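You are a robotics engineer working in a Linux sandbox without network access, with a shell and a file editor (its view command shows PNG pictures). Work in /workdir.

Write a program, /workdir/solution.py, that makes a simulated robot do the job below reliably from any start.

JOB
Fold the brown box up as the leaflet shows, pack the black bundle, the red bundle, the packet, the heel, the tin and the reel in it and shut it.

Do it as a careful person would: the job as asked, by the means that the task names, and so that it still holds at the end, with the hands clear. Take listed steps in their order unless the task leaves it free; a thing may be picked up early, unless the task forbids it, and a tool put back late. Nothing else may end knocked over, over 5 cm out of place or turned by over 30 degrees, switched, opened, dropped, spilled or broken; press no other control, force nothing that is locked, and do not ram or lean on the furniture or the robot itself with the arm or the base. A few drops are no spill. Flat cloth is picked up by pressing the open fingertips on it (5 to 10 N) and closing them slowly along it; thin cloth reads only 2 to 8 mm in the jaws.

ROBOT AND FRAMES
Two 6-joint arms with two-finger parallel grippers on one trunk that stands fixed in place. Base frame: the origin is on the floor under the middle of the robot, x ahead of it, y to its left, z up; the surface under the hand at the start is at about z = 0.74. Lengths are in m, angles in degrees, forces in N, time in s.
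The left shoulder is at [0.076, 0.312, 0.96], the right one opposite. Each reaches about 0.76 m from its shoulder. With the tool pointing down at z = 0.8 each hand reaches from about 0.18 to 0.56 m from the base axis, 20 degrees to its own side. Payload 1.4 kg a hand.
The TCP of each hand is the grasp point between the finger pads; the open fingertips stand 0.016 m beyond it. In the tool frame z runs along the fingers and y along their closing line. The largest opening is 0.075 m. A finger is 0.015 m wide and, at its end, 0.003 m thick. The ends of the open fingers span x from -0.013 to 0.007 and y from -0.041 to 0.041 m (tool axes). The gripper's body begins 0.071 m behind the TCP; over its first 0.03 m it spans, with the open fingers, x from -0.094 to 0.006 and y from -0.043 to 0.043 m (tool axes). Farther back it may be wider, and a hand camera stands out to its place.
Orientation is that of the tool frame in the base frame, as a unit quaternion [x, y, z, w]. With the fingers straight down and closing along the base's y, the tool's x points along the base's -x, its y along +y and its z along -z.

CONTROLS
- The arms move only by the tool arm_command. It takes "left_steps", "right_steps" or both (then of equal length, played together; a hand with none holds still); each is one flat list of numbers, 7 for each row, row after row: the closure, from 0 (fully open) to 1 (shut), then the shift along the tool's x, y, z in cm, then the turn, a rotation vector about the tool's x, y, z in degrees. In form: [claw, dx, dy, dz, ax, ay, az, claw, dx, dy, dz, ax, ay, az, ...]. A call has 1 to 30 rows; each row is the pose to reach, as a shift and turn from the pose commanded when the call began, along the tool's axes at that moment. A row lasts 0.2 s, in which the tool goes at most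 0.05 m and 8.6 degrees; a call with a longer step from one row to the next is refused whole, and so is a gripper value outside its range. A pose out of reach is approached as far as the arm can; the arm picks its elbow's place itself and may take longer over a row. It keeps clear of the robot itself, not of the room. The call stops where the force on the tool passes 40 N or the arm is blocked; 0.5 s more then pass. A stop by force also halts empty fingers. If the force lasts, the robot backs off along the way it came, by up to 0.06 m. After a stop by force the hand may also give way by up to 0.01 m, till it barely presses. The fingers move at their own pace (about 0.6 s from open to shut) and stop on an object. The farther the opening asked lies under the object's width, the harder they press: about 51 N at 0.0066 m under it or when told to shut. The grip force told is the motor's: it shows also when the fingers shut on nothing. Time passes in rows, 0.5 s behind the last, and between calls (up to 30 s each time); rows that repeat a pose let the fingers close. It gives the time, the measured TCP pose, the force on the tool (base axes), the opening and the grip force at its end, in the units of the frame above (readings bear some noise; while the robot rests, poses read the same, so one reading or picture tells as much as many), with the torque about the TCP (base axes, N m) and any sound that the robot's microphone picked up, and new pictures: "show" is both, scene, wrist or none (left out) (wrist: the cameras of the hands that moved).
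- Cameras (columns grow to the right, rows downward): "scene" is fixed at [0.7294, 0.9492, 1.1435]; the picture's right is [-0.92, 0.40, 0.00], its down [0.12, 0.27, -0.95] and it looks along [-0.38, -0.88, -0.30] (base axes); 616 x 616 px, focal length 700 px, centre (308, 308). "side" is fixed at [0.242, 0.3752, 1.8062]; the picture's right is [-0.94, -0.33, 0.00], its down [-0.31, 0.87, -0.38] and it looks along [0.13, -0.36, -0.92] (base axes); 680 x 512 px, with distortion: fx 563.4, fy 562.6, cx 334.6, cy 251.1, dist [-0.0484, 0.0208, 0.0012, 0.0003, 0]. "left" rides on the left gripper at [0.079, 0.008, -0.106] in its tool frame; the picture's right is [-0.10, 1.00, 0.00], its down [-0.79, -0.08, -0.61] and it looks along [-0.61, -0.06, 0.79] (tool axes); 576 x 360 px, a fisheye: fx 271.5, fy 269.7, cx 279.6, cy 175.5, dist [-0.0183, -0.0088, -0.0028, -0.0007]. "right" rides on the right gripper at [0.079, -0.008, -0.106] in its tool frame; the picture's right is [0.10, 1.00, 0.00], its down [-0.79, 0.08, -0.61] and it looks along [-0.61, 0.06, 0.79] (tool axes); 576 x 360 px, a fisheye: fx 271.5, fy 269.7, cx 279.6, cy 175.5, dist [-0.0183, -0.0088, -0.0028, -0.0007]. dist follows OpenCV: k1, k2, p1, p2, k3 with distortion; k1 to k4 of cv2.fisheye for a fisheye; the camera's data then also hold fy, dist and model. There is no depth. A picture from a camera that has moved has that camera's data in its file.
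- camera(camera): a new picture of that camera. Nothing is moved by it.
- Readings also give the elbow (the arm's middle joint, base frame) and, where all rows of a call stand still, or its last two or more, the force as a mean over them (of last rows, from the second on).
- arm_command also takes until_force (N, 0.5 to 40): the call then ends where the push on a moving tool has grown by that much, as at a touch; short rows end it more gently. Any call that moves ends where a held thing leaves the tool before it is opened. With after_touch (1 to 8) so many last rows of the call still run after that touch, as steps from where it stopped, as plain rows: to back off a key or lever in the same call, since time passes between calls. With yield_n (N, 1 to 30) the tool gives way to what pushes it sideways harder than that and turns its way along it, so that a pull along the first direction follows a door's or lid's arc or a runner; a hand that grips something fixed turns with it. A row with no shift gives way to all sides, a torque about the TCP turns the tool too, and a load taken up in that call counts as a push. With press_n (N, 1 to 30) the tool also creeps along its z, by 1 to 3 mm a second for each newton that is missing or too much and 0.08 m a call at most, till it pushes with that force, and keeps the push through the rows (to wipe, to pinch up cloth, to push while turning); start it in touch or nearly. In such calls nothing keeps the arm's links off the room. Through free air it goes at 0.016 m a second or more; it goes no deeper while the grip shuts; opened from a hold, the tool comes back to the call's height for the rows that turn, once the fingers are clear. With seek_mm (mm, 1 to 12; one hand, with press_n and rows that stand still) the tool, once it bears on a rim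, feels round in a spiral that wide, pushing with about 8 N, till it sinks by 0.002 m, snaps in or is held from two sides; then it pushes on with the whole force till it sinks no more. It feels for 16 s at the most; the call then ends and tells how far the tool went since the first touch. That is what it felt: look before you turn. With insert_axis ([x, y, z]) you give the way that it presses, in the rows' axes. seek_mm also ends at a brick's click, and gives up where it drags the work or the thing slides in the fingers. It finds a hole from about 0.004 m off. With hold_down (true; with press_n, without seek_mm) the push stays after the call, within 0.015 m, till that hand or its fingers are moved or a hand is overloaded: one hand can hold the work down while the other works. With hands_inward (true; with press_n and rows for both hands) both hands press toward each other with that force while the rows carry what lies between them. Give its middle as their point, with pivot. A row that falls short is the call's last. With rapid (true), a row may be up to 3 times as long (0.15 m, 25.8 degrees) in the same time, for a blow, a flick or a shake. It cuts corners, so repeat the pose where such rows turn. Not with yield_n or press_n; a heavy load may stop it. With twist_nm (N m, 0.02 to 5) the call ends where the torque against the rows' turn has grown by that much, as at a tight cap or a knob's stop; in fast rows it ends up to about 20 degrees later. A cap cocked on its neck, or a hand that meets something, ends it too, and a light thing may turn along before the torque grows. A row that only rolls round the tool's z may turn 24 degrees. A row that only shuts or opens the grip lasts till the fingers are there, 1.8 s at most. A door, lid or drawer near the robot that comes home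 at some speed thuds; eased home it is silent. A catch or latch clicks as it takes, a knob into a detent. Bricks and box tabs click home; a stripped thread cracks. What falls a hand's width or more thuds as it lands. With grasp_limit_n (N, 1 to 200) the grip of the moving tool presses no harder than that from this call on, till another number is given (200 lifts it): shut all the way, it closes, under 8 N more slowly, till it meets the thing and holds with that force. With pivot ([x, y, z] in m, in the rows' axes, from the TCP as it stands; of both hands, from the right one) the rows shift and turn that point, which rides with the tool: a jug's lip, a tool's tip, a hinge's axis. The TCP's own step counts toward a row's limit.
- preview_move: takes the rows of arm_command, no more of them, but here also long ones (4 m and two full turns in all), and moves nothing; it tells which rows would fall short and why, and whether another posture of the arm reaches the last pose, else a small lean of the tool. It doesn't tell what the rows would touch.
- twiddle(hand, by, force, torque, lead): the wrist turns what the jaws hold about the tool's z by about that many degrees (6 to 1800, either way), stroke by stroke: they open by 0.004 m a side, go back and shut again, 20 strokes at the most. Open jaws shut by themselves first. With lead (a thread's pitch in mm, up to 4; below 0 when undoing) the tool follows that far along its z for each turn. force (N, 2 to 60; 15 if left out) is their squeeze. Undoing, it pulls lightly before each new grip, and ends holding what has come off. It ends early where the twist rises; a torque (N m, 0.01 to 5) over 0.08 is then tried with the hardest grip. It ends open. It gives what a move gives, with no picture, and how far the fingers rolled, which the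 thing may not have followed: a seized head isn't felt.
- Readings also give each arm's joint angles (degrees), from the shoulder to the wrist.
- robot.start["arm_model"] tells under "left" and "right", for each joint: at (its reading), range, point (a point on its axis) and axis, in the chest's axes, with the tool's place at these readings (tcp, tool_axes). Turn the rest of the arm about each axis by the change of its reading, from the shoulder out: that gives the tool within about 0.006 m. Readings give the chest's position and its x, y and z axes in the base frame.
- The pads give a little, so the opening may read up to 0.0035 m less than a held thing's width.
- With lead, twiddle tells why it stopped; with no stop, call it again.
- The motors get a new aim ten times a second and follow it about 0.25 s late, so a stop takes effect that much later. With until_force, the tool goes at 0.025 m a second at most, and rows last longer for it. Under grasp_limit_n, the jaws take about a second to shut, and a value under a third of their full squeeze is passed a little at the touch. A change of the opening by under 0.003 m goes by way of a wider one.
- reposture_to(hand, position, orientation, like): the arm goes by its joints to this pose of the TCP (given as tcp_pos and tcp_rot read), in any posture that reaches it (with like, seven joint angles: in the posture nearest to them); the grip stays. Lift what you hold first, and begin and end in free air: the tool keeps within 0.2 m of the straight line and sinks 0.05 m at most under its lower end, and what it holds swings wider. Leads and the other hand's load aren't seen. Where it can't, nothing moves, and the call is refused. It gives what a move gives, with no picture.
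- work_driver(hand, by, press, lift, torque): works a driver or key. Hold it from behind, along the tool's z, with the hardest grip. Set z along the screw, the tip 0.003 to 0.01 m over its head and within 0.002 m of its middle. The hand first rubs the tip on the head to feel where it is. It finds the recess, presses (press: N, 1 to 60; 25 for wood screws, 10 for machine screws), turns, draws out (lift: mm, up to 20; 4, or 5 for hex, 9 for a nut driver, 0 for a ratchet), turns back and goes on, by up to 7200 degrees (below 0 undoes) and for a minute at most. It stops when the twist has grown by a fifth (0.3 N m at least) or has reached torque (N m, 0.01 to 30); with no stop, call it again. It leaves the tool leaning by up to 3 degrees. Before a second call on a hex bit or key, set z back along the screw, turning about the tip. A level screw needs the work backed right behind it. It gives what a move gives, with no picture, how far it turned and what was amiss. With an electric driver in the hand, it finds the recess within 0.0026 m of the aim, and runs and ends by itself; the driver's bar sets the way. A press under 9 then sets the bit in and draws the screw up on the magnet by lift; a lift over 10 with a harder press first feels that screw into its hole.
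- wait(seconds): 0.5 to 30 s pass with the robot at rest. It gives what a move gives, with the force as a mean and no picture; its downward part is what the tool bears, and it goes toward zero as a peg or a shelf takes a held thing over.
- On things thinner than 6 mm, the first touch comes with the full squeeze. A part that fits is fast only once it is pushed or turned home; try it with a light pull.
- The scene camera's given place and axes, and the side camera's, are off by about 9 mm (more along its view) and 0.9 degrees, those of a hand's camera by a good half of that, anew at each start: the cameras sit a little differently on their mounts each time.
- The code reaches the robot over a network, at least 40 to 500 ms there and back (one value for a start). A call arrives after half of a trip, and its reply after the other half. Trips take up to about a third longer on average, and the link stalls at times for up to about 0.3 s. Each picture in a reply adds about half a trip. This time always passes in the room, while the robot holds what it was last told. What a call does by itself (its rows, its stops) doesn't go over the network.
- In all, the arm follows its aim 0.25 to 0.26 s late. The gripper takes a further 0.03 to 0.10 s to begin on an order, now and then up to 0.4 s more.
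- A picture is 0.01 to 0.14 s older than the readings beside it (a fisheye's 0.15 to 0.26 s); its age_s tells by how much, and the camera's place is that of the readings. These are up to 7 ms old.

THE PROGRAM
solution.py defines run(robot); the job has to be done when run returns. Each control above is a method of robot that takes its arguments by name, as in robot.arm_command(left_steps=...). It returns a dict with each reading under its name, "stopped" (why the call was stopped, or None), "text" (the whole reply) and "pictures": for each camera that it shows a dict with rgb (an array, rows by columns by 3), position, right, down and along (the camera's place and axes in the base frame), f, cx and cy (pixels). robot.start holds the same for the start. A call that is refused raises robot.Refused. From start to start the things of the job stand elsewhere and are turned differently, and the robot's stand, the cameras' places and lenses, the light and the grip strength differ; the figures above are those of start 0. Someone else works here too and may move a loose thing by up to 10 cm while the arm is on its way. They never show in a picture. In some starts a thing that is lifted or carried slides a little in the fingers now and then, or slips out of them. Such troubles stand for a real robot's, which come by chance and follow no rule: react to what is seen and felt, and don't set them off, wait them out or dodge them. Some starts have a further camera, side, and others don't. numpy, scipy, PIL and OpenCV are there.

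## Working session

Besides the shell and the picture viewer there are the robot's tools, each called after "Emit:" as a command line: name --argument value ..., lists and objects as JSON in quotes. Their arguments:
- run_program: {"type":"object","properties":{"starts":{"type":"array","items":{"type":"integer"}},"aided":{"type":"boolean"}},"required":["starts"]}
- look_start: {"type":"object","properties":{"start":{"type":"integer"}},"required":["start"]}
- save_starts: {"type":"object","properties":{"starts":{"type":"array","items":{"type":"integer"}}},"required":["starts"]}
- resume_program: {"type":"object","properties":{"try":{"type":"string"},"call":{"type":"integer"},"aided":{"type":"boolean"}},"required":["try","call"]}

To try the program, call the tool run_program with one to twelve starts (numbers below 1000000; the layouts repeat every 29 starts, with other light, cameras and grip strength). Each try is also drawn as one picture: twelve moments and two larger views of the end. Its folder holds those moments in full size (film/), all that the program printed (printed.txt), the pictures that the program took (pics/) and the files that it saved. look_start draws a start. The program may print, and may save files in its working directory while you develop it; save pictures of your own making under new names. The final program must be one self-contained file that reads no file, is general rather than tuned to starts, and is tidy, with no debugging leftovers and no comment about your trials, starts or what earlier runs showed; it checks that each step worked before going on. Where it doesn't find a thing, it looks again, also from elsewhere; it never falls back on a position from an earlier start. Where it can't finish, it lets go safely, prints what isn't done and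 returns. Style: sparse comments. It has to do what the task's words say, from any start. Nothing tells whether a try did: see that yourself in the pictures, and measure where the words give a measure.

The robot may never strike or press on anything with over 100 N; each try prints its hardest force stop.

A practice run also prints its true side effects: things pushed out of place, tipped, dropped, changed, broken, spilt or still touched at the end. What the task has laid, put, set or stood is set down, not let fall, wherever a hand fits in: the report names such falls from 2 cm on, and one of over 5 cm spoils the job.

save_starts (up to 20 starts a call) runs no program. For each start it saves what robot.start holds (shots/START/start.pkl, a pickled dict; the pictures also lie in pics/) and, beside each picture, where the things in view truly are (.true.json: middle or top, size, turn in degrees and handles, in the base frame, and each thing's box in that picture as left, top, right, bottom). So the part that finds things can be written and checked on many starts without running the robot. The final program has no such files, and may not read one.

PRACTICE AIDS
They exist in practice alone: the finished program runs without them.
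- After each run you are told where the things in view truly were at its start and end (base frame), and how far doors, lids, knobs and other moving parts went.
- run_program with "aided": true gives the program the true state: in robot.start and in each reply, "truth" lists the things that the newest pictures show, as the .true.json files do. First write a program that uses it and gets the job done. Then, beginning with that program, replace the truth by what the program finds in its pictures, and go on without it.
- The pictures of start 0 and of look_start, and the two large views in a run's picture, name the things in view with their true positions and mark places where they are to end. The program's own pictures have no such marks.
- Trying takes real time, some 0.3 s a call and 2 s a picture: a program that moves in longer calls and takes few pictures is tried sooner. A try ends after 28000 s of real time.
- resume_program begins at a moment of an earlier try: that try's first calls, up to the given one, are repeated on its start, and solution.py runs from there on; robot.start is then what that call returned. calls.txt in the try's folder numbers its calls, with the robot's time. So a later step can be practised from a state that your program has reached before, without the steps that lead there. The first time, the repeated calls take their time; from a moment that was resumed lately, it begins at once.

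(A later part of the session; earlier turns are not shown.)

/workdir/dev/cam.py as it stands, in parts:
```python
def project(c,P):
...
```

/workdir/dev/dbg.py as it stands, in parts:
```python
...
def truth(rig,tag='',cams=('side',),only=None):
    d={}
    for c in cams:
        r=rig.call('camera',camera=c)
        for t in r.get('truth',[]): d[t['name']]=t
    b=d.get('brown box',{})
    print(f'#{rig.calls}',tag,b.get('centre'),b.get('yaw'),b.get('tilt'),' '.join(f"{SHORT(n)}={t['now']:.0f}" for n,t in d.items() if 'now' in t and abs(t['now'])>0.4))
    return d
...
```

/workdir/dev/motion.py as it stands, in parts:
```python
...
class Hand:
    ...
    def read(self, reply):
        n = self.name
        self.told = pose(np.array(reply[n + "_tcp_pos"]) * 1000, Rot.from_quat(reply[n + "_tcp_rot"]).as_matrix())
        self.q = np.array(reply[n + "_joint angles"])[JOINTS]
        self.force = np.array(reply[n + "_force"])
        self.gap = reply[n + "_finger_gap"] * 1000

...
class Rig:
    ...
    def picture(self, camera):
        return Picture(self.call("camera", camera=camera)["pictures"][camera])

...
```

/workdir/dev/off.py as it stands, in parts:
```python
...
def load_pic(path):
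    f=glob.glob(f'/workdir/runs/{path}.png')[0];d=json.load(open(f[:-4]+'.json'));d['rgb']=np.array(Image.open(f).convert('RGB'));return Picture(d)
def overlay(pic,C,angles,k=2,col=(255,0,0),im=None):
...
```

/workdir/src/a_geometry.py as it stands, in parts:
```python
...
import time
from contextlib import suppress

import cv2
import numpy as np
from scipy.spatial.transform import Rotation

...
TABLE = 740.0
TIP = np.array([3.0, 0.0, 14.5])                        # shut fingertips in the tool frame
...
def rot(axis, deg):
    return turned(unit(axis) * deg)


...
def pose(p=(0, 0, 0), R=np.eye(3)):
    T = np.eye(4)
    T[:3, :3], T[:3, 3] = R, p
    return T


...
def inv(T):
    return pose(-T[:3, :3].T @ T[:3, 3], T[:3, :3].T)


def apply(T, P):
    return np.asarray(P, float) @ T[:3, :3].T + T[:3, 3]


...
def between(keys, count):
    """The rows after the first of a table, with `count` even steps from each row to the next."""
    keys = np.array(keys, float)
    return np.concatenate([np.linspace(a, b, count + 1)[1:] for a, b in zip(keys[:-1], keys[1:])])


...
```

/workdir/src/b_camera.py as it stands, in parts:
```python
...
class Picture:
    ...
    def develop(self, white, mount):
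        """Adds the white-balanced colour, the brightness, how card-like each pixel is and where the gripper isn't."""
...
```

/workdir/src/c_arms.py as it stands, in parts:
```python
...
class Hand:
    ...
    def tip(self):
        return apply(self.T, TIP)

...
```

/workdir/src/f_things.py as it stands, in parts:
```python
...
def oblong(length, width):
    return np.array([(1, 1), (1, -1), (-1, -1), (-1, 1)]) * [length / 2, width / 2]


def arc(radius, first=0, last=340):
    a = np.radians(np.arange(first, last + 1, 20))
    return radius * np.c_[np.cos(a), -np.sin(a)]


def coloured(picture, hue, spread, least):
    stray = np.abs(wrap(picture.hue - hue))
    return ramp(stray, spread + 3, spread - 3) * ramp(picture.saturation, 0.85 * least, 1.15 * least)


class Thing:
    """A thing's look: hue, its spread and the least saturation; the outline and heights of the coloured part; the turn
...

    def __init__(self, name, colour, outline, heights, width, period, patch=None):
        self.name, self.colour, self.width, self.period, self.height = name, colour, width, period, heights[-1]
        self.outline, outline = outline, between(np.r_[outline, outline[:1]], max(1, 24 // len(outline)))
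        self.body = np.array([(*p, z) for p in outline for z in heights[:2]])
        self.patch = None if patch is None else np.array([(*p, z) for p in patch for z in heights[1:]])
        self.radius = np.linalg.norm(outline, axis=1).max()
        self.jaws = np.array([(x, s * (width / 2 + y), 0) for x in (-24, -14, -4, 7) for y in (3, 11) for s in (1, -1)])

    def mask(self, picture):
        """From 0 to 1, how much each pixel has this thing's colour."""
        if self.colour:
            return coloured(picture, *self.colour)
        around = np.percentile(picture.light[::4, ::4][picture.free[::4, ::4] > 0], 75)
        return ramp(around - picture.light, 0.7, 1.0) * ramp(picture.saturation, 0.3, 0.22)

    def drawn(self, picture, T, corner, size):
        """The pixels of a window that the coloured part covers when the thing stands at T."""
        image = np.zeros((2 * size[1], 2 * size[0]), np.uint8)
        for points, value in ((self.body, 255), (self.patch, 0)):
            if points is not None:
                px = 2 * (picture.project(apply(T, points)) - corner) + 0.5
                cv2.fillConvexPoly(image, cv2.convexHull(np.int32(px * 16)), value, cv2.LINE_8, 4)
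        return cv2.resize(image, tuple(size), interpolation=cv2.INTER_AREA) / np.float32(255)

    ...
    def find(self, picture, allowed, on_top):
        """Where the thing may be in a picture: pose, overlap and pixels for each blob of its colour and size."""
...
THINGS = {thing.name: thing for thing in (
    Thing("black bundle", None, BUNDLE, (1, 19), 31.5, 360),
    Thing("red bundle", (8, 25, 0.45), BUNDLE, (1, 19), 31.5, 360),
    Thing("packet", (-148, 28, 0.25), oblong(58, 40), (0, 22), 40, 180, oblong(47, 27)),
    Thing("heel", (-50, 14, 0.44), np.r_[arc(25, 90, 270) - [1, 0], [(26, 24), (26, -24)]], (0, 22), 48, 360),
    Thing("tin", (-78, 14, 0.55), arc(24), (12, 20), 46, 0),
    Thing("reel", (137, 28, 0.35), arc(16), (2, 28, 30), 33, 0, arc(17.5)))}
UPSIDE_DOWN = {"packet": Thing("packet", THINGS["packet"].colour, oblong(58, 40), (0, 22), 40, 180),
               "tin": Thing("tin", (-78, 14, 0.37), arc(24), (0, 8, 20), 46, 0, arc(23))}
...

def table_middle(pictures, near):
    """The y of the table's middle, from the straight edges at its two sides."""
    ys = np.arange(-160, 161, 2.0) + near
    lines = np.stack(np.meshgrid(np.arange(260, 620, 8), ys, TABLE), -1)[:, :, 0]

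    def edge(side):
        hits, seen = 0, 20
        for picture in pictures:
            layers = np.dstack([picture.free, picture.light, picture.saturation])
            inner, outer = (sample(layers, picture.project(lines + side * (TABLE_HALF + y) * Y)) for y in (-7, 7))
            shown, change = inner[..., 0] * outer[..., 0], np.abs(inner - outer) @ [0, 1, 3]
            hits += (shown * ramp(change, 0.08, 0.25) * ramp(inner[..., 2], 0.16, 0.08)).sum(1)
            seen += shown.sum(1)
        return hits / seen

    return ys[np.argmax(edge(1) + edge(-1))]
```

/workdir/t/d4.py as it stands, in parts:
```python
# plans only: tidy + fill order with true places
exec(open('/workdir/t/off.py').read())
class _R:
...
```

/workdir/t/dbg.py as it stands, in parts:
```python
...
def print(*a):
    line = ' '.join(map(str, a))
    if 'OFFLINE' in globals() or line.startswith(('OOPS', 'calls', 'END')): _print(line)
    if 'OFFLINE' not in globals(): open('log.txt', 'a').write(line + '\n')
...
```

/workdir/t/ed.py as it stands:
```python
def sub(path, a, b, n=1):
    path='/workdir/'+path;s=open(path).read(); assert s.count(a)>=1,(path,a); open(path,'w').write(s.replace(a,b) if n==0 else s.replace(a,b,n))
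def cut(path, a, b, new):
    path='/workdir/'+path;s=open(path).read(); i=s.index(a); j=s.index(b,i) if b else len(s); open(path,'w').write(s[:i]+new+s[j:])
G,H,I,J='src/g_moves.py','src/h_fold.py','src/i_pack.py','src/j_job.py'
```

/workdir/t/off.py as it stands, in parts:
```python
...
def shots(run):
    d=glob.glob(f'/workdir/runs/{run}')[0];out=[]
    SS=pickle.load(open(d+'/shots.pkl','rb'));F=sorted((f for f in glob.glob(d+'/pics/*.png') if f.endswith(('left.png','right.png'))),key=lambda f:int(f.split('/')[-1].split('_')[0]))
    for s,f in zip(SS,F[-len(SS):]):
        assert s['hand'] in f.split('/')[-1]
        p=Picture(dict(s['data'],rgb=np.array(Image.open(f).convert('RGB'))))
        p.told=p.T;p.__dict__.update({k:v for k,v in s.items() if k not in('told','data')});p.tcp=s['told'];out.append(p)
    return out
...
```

```bash
cd /workdir && cat > /tmp/e.py <<'E'
exec(open('/workdir/t/ed.py').read())
F='src/f_things.py';A='src/a_geometry.py'
sub(A,"from contextlib import suppress\n","from contextlib import suppress\nfrom copy import copy\n")
sub(A,"from scipy.spatial.transform","from scipy.spatial import KDTree\nfrom scipy.spatial.transform")
cut(F,"    def __init__(self, name, colour","    def mask(",'''    def __init__(self, name, colour, outline, heights, width, period, patch=()):
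        self.name, self.colour, rim = name, colour, between(np.r_[outline, outline[:1]], max(1, 24 // len(outline)))
        self.body, self.patch = prism(rim, heights[:2]), prism(patch, heights[1:])
        self.measure(outline, width, heights[-1], period)

    def measure(self, outline, width, height, period):
        self.outline, self.width, self.height, self.period = outline, width, height, period
        self.radius = np.linalg.norm(outline, axis=1).max()
        self.jaws = np.array([(x, s * (width / 2 + y), 0) for x in (-24, -14, -4, 7) for y in (3, 11) for s in (1, -1)])

    def tipped(self, R):
        """The same thing after it has fallen over by the rotation R."""
        other, solid = copy(self), prism(self.outline, (0, self.height)) @ R.T
        length, width, height = np.ptp(solid, axis=0)
        T = pose(-solid.min(0) - [length / 2, width / 2, 0], R)
        other.body, other.patch = apply(T, self.body), apply(T, self.patch)
        other.measure(oblong(length, width), width, height, 360)
        return other

''')
sub(F,"def coloured(",'''def prism(outline, heights):
    return np.array([(*p, z) for p in outline for z in heights]).reshape(-1, 3)


def coloured(''')
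sub(F,"            if points is not None:\n                px = 2 * (picture.project(apply(T, points))",
      "            if len(points) and (eye - points.mean(0)) @ (points.mean(0) - self.body.mean(0)) >= 0:\n                px = 2 * (picture.project(apply(T, points))")
sub(F,"        image = np.zeros((2 * size[1], 2 * size[0]), np.uint8)\n","        image, eye = np.zeros((2 * size[1], 2 * size[0]), np.uint8), apply(inv(T), picture.T[:3, 3])\n")
cut(F,"UPSIDE_DOWN = ","def table_middle",'''TIN_UPSIDE_DOWN = Thing("tin", (-78, 14, 0.37), arc(24), (0, 8, 20), 46, 0, arc(23))
FALLEN = [TIN_UPSIDE_DOWN, TIN_UPSIDE_DOWN.tipped(rot(X, 90)), THINGS["reel"].tipped(rot(Y, 90)),
          THINGS["packet"].tipped(rot(X, 180)), THINGS["heel"].tipped(rot(Z, 90) @ rot(Y, 90)),
          *(THINGS[name].tipped(rot(X, 90)) for name in ("black bundle", "red bundle", "packet", "heel"))]


def find_thing(name, pictures, allowed, on_top, least, enough):
    """The pose and the way of lying that most of the pictures agree on, or None."""
    found = []
    for thing in [THINGS[name]] + [thing for thing in FALLEN if thing.name == name]:
        if not any(overlap > enough for _, _, overlap, _ in found):
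            found += [(T, thing, overlap - 0.06 * (thing in FALLEN), pixels) for picture in pictures
                      for T, overlap, pixels in thing.find(picture, allowed, on_top) if overlap > least and pixels > 20]
    if not found:
        return None
    weights = np.array([overlap ** 4 * np.sqrt(pixels) for _, _, overlap, pixels in found])
    places = np.array([T[:3, 3] for T, *_ in found])
    return found[np.argmax((np.linalg.norm(places - places[:, None], axis=2) < 25) @ weights + weights)][:2]


''')
E
python3 /tmp/e.py; cat > t/looks.py <<'E'
# overlap of every look on close views; args: run globs
exec(open('/workdir/t/off.py').read())
from multiprocessing import Pool
def one(run):
    P=shots(run);cal=None;out=[];M=None
    for p in P:
        if hasattr(p,'cal'): cal=p.cal;continue
        if cal is None or p.call<65: continue
        m,e,w=cal[p.hand];p.tip=apply(p.T@inv(m),TIP)
        if p.tip[2]>TABLE+160: continue
        c=[(np.linalg.norm(np.array(p.truth[n]['centre'][:2])*1000-p.tip[:2]),n) for n in THINGS if n in p.truth]
        if not c or min(c)[0]>60: continue
        n=min(c)[1];t=p.truth[n];q=np.array(t['centre'])*1000;p.develop(w,m);r=[]
        for th in [THINGS[n]]+[f for f in FALLEN if f.name==n]:
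            f=th.find(p,lambda x:np.linalg.norm(x-q)<70,lambda P:np.abs(P[...,1])<330)
            T,o,px=max(f,key=lambda a:a[1],default=(np.eye(4),0,0));r.append((o,px,np.linalg.norm((T[:3,3]-q)[:2])))
        out.append((run,p.call,p.hand,n,t['tilt'],q[2]-740,r))
    return out
if __name__=='__main__':
    runs=[d.split('/')[-1] for a in sys.argv[1:] for d in sorted(glob.glob('/workdir/runs/'+a))]
    with Pool(8) as pool: R=sum(pool.map(one,runs),[])
    pickle.dump(R,open('/tmp/looks.pkl','wb'))
    for n in THINGS:
        for box in (0,1):
            A=np.array([[r[6][0][0],max(x[0] for x in r[6][1:])] for r in R if r[3]==n and r[4]<8 and (r[5]>THINGS[n].height/2+1.8)==box])
            if len(A): print(n,'box' if box else 'table',len(A),'flat',np.percentile(A[:,0],[0,20,50]).round(2).tolist(),'fallen-flat',np.percentile(A[:,1]-A[:,0],[50,90,100]).round(2).tolist())
    for r in R:
        if r[4]>=8: print(r[0][-8:],r[1],r[2][0],r[3][:5],'tilt',r[4],'z%.0f'%r[5],' '.join(f"{o:.2f}/{d:.0f}" for o,_,d in r[6]))
E
nproc; time python3 t/looks.py "094*"
```

```text
2
black bundle table 17 flat [0.81, 0.86, 0.87] fallen-flat [-0.18, -0.14, -0.09]
black bundle box 8 flat [0.81, 0.83, 0.84] fallen-flat [-0.18, -0.17, -0.16]
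red bundle table 14 flat [0.84, 0.87, 0.88] fallen-flat [-0.21, -0.19, -0.01]
red bundle box 8 flat [0.85, 0.86, 0.87] fallen-flat [-0.21, -0.2, -0.19]
packet table 17 flat [0.73, 0.76, 0.78] fallen-flat [-0.36, -0.3, -0.26]
packet box 8 flat [0.64, 0.71, 0.73] fallen-flat [-0.35, -0.33, -0.31]
heel table 20 flat [0.83, 0.86, 0.88] fallen-flat [-0.05, 0.03, 0.05]
heel box 8 flat [0.62, 0.66, 0.69] fallen-flat [-0.05, 0.03, 0.13]
tin table 12 flat [0.91, 0.92, 0.94] fallen-flat [-0.22, -0.2, -0.19]
tin box 8 flat [0.91, 0.91, 0.93] fallen-flat [-0.3, -0.26, -0.23]
reel table 16 flat [0.76, 0.78, 0.81] fallen-flat [-0.8, -0.59, -0.34]
reel box 9 flat [0.49, 0.54, 0.65] fallen-flat [-0.63, -0.45, -0.3]
real	0m26.457s
user	0m46.980s
sys	0m3.260s
```

```bash
cd /workdir && wc -l src/*.py && cat src/i_pack.py
```

```text
   129 src/a_geometry.py
   119 src/b_camera.py
   287 src/c_arms.py
    58 src/d_box.py
   226 src/e_track.py
   169 src/f_things.py
   208 src/g_moves.py
   360 src/h_fold.py
   398 src/i_pack.py
   243 src/j_job.py
  2197 total


# ---- moving the things and the blank

GRASP = np.array([-1.0, 0.0, 14.5])
SLOTS = {"packet": (-22, 70, 180), "black bundle": (5, 17, 180), "reel": (36, 72, 90),
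         "red bundle": (5, -36, 180), "tin": (30, -71, -90), "heel": (-29, -67, -90)}
SNUG = 23                                               # the red bundle is slid this far left, to make room for the rest
# Rectangles of the box frame that the blank and the low grippers need: x from and to, half width.
BLANK = [(-183, 300, 102), (280, 320, 92), (-136, 134, 157), (100, 262, 145)]
FOLDED = [(-96, 250, 124)]
INSIDE = [(-62, 70, 95)]
NEEDED = [(-140, 150, 160), (-140, -100, 180), (-15, 55, 242), (70, 150, 180)]
NEEDED_BY_TALL = [(-165, -105, 318), (-165, -25, 250), (-15, 105, 275)]


def beyond(rectangles, P):
    """How far points lie outside all of these rectangles; below zero inside."""
    x0, x1, half = np.array(rectangles, float).T
    d = np.stack([np.maximum(x0 - P[..., :1], P[..., :1] - x1), np.abs(P[..., 1:2]) - half])
    return (np.linalg.norm(np.maximum(d, 0), axis=0) + np.minimum(d.max(0), 0)).min(-1)


class Packer(Folder):
    def __init__(self, robot):
        super().__init__(robot)
        self.places, self.loose = {}, list(SLOTS)
        self.middle = self.edge = None

    def on_the_table(self, P, spare=0):
        return (np.abs(P[..., 0] - self.edge - 280) < 340) & (np.abs(P[..., 1] - self.middle) < TABLE_HALF + spare)

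    def locate(self, names, pictures, least=0.5):
        for name in names:
            self.places[name] = find_thing(name, pictures, lambda p: self.on_the_table(p, 110), self.on_the_table, least)

    def find(self, names, pictures=()):
        """Finds things, looking from more and more places, at last down into the box."""
        self.locate(names, pictures)
        for poses in (SURVEY[1:], SEARCH + SURVEY):
            lost = [name for name in names if self.places[name] is None]
            if lost:
                self.park()
                self.locate(lost, self.survey(poses))
        for hand in HANDS:
            lost = [name for name in names if self.places[name] is None]
            if lost and self.walled():
                over = pose(self.box[:3, 3] - on_table(0, 0)[:3, 3]) @ self.over_table(hand, 30, 25, 150, 12, 0, 165)
                self.travel(hand, self.eased(hand, over), 75, height=170)
                self.locate(lost, [self.picture(hand)], 0.35)
                self.park(hand)

    def glance(self, hand, name):
        """Looks for a thing near its last place, if need be also from the side, and for its neighbours."""
        last = self.places[name][:3, 3]

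        def near(p):
            return np.linalg.norm(p - last) < 130

        for aside in (False, True):
            if aside:
                self.go(hand, Step(self.eased(hand, pose([10, 45 * SIDE[hand], 15]) @ self.hands[hand].goal), pace=20))
            picture = self.picture(hand)
            self.places[name] = find_thing(name, [picture], near, self.on_the_table, 0.35)
            for other in self.loose:
                if other != name and self.hand_for(other) == hand:
                    T = find_thing(other, [picture], near, self.on_the_table, 0.6)
                    self.places[other] = self.places[other] if T is None else T
            if self.places[name] is not None:
                return True
        return False

    def walled(self):
        return self.angles["front"] > 70

    def in_box(self, name):
        T = self.places[name]
        return T is not None and self.walled() and (np.abs(apply(inv(self.box), T[:3, 3])[:2]) < [76, 103]).all()

    def hand_for(self, name):
        y = 0 if self.places[name] is None else self.places[name][1, 3] - self.box[1, 3]
        return "left" if (y if abs(y) > 110 else SLOTS[name][1]) > 0 else "right"

    def radius(self, hand, P):
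        return np.linalg.norm((P - self.hands[hand].arm.points[0])[..., :2], axis=-1)

    def room(self, name, P):
        """How far points keep from the other things and from the box. The flat blank may be overlapped a little."""
        others = [-depth_in(THINGS[n].outline, apply(inv(T), P)) for n, T in self.places.items()
                  if n != name and T is not None]
        P = apply(inv(self.box), P)
        box = -beyond(INSIDE, P) if self.in_box(name) else beyond(FOLDED if self.walled() else BLANK, P) + 16
        return np.min(others + [box], 0)

    def grasp(self, hand, name, T):
        """For a thing at T: the room that the jaws have, below zero if it can't be gripped, and the tool's heading."""
        thing, p = THINGS[name], T[:3, 3]
        toward = heading(self.hands[hand].arm.points[0] - p)
        headings = [toward + wrap(heading(T[:3, 0]) - toward, 180)] if thing.period else \
            180 - SIDE[hand] * np.array([20, 45, 70, 0, 90, -25])
        options = [(min(10, self.room(name, apply(pose(p, rot(Z, a)), thing.jaws)).min()), a) for a in headings
                   if p[0] > np.interp(abs(wrap(a - 180)), [0, 30, 60, 90, 105], [292, 286, 254, 246, 266])
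                   and 190 < self.radius(hand, p) < 478]
        return max(options, key=lambda option: option[0], default=(-20, None))

    def in_reach(self, hand, name):
        return self.places[name] is not None and self.grasp(hand, name, self.places[name])[0] > 0

    def remoteness(self, name):
        hand, T = self.hand_for(name), self.places[name]
        return np.inf if T is None else self.radius(hand, T[:3, 3]) + 1000 * (not self.in_reach(hand, name))

    def drag_goal(self, hand, name):
        """The shift that brings a thing past its neighbours to where it can be gripped."""
        T = self.places[name]
        goals = np.array([(x, self.middle + y, TABLE) for x in range(270, 540, 12) for y in range(-294, 295, 12)])
        goals = goals[(self.radius(hand, goals) < 456) & (self.room(name, goals) > 20) & (goals[:, 0] > self.edge + 40)]

        def merit(goal):
            shift = goal - T[:3, 3]
            room = self.room(name, apply(T, THINGS[name].body) + np.linspace(0.2, 1, 17)[:, None, None] * shift)
            grip = min(self.grasp(hand, name, pose(shift + x * X) @ T)[0] for x in (-15, 0))
            return (min(room.min(), 20) + 0.3 * min(room[-1].min(), 35) + 2 * grip - 0.06 * np.linalg.norm(shift)
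                    + min(TABLE_HALF - 45 - abs(goal[1] - self.middle), 0))

        return max(goals[np.argsort(np.linalg.norm(goals - T[:3, 3], axis=1))[:250]], key=merit) - T[:3, 3]

    def fingertip(self, hand, tip):
        """The pose for pressing on a point. It leans only about the closing line, which keeps the pads lowest."""
        out, far = unit((tip - self.hands[hand].arm.points[0]) * [1, 1, 0]), self.radius(hand, tip)
        tilt = np.interp(far, [460, 555, 600, 640, 690], [0, 20, 30, 40, 50]) - 15 * ramp(tip[0], 330, 270)
        beyond_middle = min(7 * ramp(far, 560, 660), 699 - far - (tip[2] - TABLE - 20) / 3)
        return tool(tip + out * beyond_middle, rot(np.cross(out, Z), tilt) @ -Z, -out)

    def drag(self, hand, name):
        """Draws a thing into reach: between the jaws if it fits them as it lies, else under the shut fingers."""
        H, thing = self.hands[hand], THINGS[name]

        def across():
            T = self.places[name]
            side = self.fingertip(hand, T[:3, 3])[:3, 1]
            extent = (apply(T, thing.body) - T[:3, 3]) @ side
            return np.ptp(extent), side * (extent.min() + extent.max()) / 2

        def at(lift, shift=0.0):
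            return self.fingertip(hand, self.places[name][:3, 3] + across()[1] + Z * (thing.height + lift) + shift)

        self.travel(hand, at(35), 75, height=130)
        for _ in range(2):
            before = self.places[name]
            if not self.glance(hand, name):
                return
            moved = apart(before, self.places[name])[0] > 15
            if moved and self.in_reach(hand, name):
                return
            self.go(hand, Step(at(20), pace=12))
            if not moved:
                break
        shift, width, done = self.drag_goal(hand, name), across()[0], 1
        if width < 63:
            T = at(2 - thing.height)
            shift *= min(1, 90 / np.linalg.norm(shift)) if T[2, 2] > -0.77 else 1     # the camera is low when leaning far
            self.go(hand, Step(None, min(75, width + 24), rows=2), Step(T, pace=6), Step(T, push=-2 * Z, rows=2))
            T = pose(Z * (H.T[2, 3] - T[2, 3] + 5)) @ T
            self.go(hand, Step(T, rows=2), Step(None, 0, rows=6), squeeze=25)
            self.check_grip(hand, 15, 70)
            self.go(hand, Step(pose(7 * Z) @ T, pace=4), Step(pose(shift + 7 * Z) @ T, pace=10),
                    Step(pose(shift) @ T, pace=4))
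            self.attempt(hand, Step(H.T, rows=2), Step(None, min(75, H.gap + 20), rows=4), squeeze=200)
        else:
            self.go(hand, Step(None, 0, rows=4), Step(at(0), pace=5), Step(at(-1), push=-5 * Z, rows=2))
            for done in np.linspace(0, 1, int(np.linalg.norm(shift) / 45) + 2):
                self.go(hand, Step(at(-1, done * shift), push=1.5 * min(1, 9 * done) * unit(shift) - 5 * Z, pace=10))
                if H.tip[2] < TABLE + thing.height - 10:
                    break
        self.places[name] = pose(shift) @ self.places[name] if done == 1 else None
        self.let_up(hand, 55)

    def topple(self, hand, name):
        """Lays a thing flat that stands on its edge between the jaws, by a push high up toward the free side."""
        H, foot = self.hands[hand], self.places[name][:3, 3]

        def free(way):
            p = foot + 45 * way
            return min(self.room(name, p), TABLE_HALF - abs(p[1] - self.middle), p[0] - self.edge)

        way = max(H.goal[:3, 1], -H.goal[:3, 1], key=free)
        T = pose(Z * (TABLE + 34 - H.tip[2])) @ H.goal
        self.go(hand, Step(None, 75, rows=5), Step(T, pace=8), Step(pose(56 * way) @ T, pace=5), squeeze=200)
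        self.places[name] = pose(35 * way) @ self.places[name]

    def holds(self, hand):
        return self.hands[hand].gap > 18 and self.hands[hand].squeeze > 10

    def pick(self, hand, name, over):
        """Grips a thing and lifts it by `over`; gives how high the fingertips are when it stands. If the grip fails or
        turns slack, the thing is put back and the answer is None."""
        H, thing, boxed = self.hands[hand], THINGS[name], self.in_box(name)
        toward, hover = self.grasp(hand, name, self.places[name])[1], 55 + 35 * boxed

        def at(z):
            return tool(self.places[name][:3, 3] + z * Z, -Z, rot(Z, toward) @ X, GRASP)

        self.travel(hand, at(hover), min(75, thing.width + 28), height=130)
        for _ in range(4):
            before = at(hover)
            if not self.glance(hand, name) or not self.in_reach(hand, name):
                return None
            room, toward = self.grasp(hand, name, self.places[name])
            opening = min(75, thing.width + 12 + 1.6 * room)
            self.go(hand, Step(at(hover), opening, pace=20))
            shift, turn = apart(before, at(hover))
            if shift < 8 and turn < 12:
                break
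        self.go(hand, Step(at(2), pace=10), Step(at(0), push=-2 * Z, rows=2))
        felt = H.tip[2] - TABLE
        if felt < 12 + 18 * boxed:
            self.go(hand, Step(at(felt + 4), rows=2), Step(None, 0, rows=6), squeeze=35)
            height = H.tip[2] - TABLE - felt
            if 15 < H.gap < thing.width - 15:
                self.topple(hand, name)
                return self.let_up(hand, 50)
            lifted = all(self.holds(hand) and self.attempt(hand, Step(at(felt + 4 + z), pace=9)) for z in (18, 40, over))
            if lifted and self.holds(hand):
                return height
            if H.gap > 18:
                self.attempt(hand, Step(at(felt + 4), pace=12))
            self.attempt(hand, Step(None, opening, rows=3), squeeze=200)
        self.let_up(hand, 50)
        return None

    def set_down(self, hand, name, target, height, over, slide):
        """Carries the held thing `over` mm above the table to target(hand), feels for a place where it stands, and
        slides it `slide` mm to the box's left."""
        H, goal, last = self.hands[hand], target(hand), (0, 0)

        def at(z, x=0, y=0):
            return tool(goal[:3, 3] + self.box[:3, :3] @ [x, y, height + z], -Z, goal[:3, 0], GRASP)

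        self.travel(hand, at(over - 15), height=over + height + GRASP[2], pace=10)
        if self.walled() and self.holds(hand):
            self.look(near=True)
            goal = target(hand)
        outward = 8 * np.sign(apply(inv(self.box), goal[:3, 3])[1])
        for x, y in ((0, 0), (0, outward), (0, -outward), (8, 0), (-8, 0), (0, 0)):
            self.check_grip(hand, 18, 65)
            clear = max(34, H.tip[2] - goal[2, 3] - height + 8)
            self.go(hand, Step(at(clear, *last), pace=8), Step(at(clear, x, y), pace=8), Step(at(28, x, y), pace=8),
                    Step(at(1, x, y), pace=5), Step(at(0, x, y), push=-1.5 * Z, rows=2))
            last = x, y
            if H.tip[2] < goal[2, 3] + height + 9 or not self.holds(hand):
                break
        if slide and self.holds(hand):
            self.go(hand, Step(at(4, x, y), rows=2), Step(at(4, x, slide), pace=4),
                    Step(at(0, x, slide), push=-1.5 * Z, rows=2))
        self.check_grip(hand, 18, 65)
        top = H.tip[2] - TABLE - height + THINGS[name].height
        self.attempt(hand, Step(H.T), Step(None, H.gap + 9, rows=3), squeeze=200)
        self.let_up(hand, over - 10)
        if top > 54:
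            raise Failed(f"the {name} stands on something")
        return goal

    def bring(self, name, target, over=48, slide=0):
        """Sets a thing down at target(hand), its foot there and the tool's x along that x; gives the hand or None."""
        for _ in range(8):
            try:
                if self.places[name] is None:
                    self.find([name])
                hand = self.hand_for(name)
                if self.places[name] is None or self.in_box(name) and not self.in_reach(hand, name):
                    break
                self.park(OTHER[hand])
                if not self.in_reach(hand, name):
                    self.drag(hand, name)
                elif (height := self.pick(hand, name, over)) is not None:
                    self.places[name] = self.set_down(hand, name, target, height, over, slide)
                    return hand
            except Failed:
                self.recover()
                self.look()
                self.places[name] = None
        return None

    def recover(self):
        """Takes the load off both hands, sets down what they carry, opens them and draws them back."""
        for hand, H in self.hands.items():
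            self.attempt(hand, Step(H.T, rows=2))
        for hand, H in self.hands.items():
            for _ in range(30 * (H.claw > 0.9 and H.gap > 15)):
                if not self.attempt(hand, Step(pose(-6 * Z) @ H.goal, pace=3)) or H.T[2, 3] > H.goal[2, 3] + 6:
                    break
            if H.tip[2] < TABLE + 200 or H.claw > 0.9 and H.gap > 1:
                self.attempt(hand, Step(None, min(75, H.gap + 16) * (H.gap > 1), rows=3), squeeze=200)
                self.attempt(hand, Step(self.eased(hand, H.goal @ pose(-50 * Z)), pace=12))
        self.park()

    def at_home(self, within=(15, 5)):
        return np.less(apart(self.box, self.home), within).all()

    def spot_for(self, hand, name):
        """A place for a thing that is in the way, or None if none is better than its own."""
        thing = THINGS[name]
        rim = thing.body * [1, 1, 0]

        def cost(P, margin):
            needed = beyond(NEEDED + NEEDED_BY_TALL * (thing.height > 25), apply(inv(self.home), P)).min(-1)
            swept = np.min([beyond(BLANK, apply(inv(blend(self.box, self.home, t)), P)).min(-1)
                            for t in np.linspace(0, 1, 6)], 0)
            near_edge = np.interp(P[..., 0].mean(-1) - self.edge, [100, 200], [1, 1 if self.at_home() else 0.08])
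            return np.maximum(margin - needed, 0) + near_edge * np.maximum(margin - swept, 0)

        now = cost(apply(self.places[name], rim), 0)
        if now < 5:
            return None
        spots = np.array([on_table(x, y, yaw) for x in np.arange(max(self.edge + 25, 260), 560, 10)
                          for y in self.middle + SIDE[hand] * np.arange(90, TABLE_HALF - 17, 7)
                          for yaw in (180 - 70 * SIDE[hand], 180)[:1 + (x > 298)]])
        P = np.array([apply(T, rim) for T in spots])
        jaws = np.array([apply(T, thing.jaws) for T in spots])
        room = np.minimum(self.room(name, P).min(1), self.room(name, jaws).min(1) + 5)
        reach = self.radius(hand, spots[:, :3, 3])
        free = (room > 22) & (reach > 205) & (reach < 465)
        far = np.abs(spots[:, :2, 3] - self.places[name][:2, 3]).sum(1)
        total = cost(P, 5) + 0.1 * np.maximum(45 - room, 0) + 0.005 * far
        total += 0.1 * np.maximum(np.abs(spots[:, 1, 3] - self.middle) - TABLE_HALF + 50, 0) + 1e3 * ~free
        return spots[total.argmin()] if total.min() < now else None

    def slide_blank(self):
        """Slides the flat blank home under the fingertips. The hand with the longer way presses harder."""
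        def at(hand, box, z=0):
            return self.fingertip(hand, apply(box, MIRROR[hand] * [104, 131, z]))

        for hand in HANDS:
            self.travel(hand, at(hand, self.box, 40), 0)
        for _ in range(6):
            self.look()
            if self.at_home((7, 2)):
                break
            first = flat(self.box)
            ways = {h: apart(at(h, first), at(h, self.home))[0] for h in HANDS}
            longest = max(ways.values())
            stretch = min(longest, 90)
            path = [blend(first, self.home, t) for t in np.linspace(0, stretch / longest, int(stretch / 12) + 2)[1:]]
            pushes = {h: -max(3, 11 * ways[h] / longest) * Z for h in HANDS}
            self.rig.move(**{h: [Step(at(h, first, 25), pace=12), Step(at(h, first, 1), pace=6),
                                 Step(at(h, first), push=pushes[h], rows=2)] for h in HANDS})
            for _ in range(4):
                self.rig.move(**{h: [Step(at(h, B), push=pushes[h]) for B in path] for h in HANDS})
                short = {h: (apply(at(h, path[-1]), TIP) - H.tip) * [1, 1, 0] for h, H in self.hands.items()}
                if max(map(np.linalg.norm, short.values())) < 3:
                    break
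                for h, v in short.items():
                    pushes[h][:2] = np.clip(pushes[h] + 0.9 * v / self.hands[h].give(unit(v)), -7, 7)[:2]
                path = path[-1:] * 2
            self.box = path[-1]
            self.rig.move(**{h: [Step(push=-3 * Z, rows=2), Step(at(h, self.box, 40), pace=10)] for h in HANDS})

    def tidy(self, pictures=()):
        """Finds the loose things and sets aside those that are in the way."""
        self.find(self.loose, pictures)
        seen = [name for name in self.loose if self.places[name] is not None and not self.in_box(name)]
        for name in sorted(seen, key=lambda n: self.places[n][0, 3]):
            spot = None if self.places[name] is None else self.spot_for(self.hand_for(name), name)
            if spot is not None:
                self.bring(name, lambda hand: spot)
        self.park()
        self.look()

    def prepare(self):
        """Brings the blank square in front of the robot, and the things out of its way."""
        pictures = self.calibrate()
        self.edge = apply(self.box, [(-181, 100, 0), (-181, -100, 0), (-135, 145, 0), (-135, -145, 0)])[:, 0].min()
        self.middle = table_middle(pictures, apply(self.box, 70 * X)[1])
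        self.home = on_table(np.clip(self.edge + 95, 355, 362), np.clip(self.middle, -30, 30))
        for _ in range(6):
            self.tidy(pictures)
            if self.at_home():
                return
            try:
                self.slide_blank()
            except Failed:
                self.recover()
            pictures = self.survey(SURVEY[1:])
            self.look()
        raise Failed("the blank could not be put in place")

    def pack(self, name):
        """Sets a thing in its place in the box. It counts as packed unless it is then seen somewhere else."""
        x, y, toward = SLOTS[name]
        slot = pose([x, y, 3], rot(Z, toward))
        hand = self.bring(name, lambda hand: self.frame(hand) @ slot, 80, SNUG * (name == "red bundle"))
        if hand:
            self.look()
            seen = self.glance(hand, name)
        if hand and not seen or self.in_box(name):
            self.loose.remove(name)
            self.places[name] = None
```

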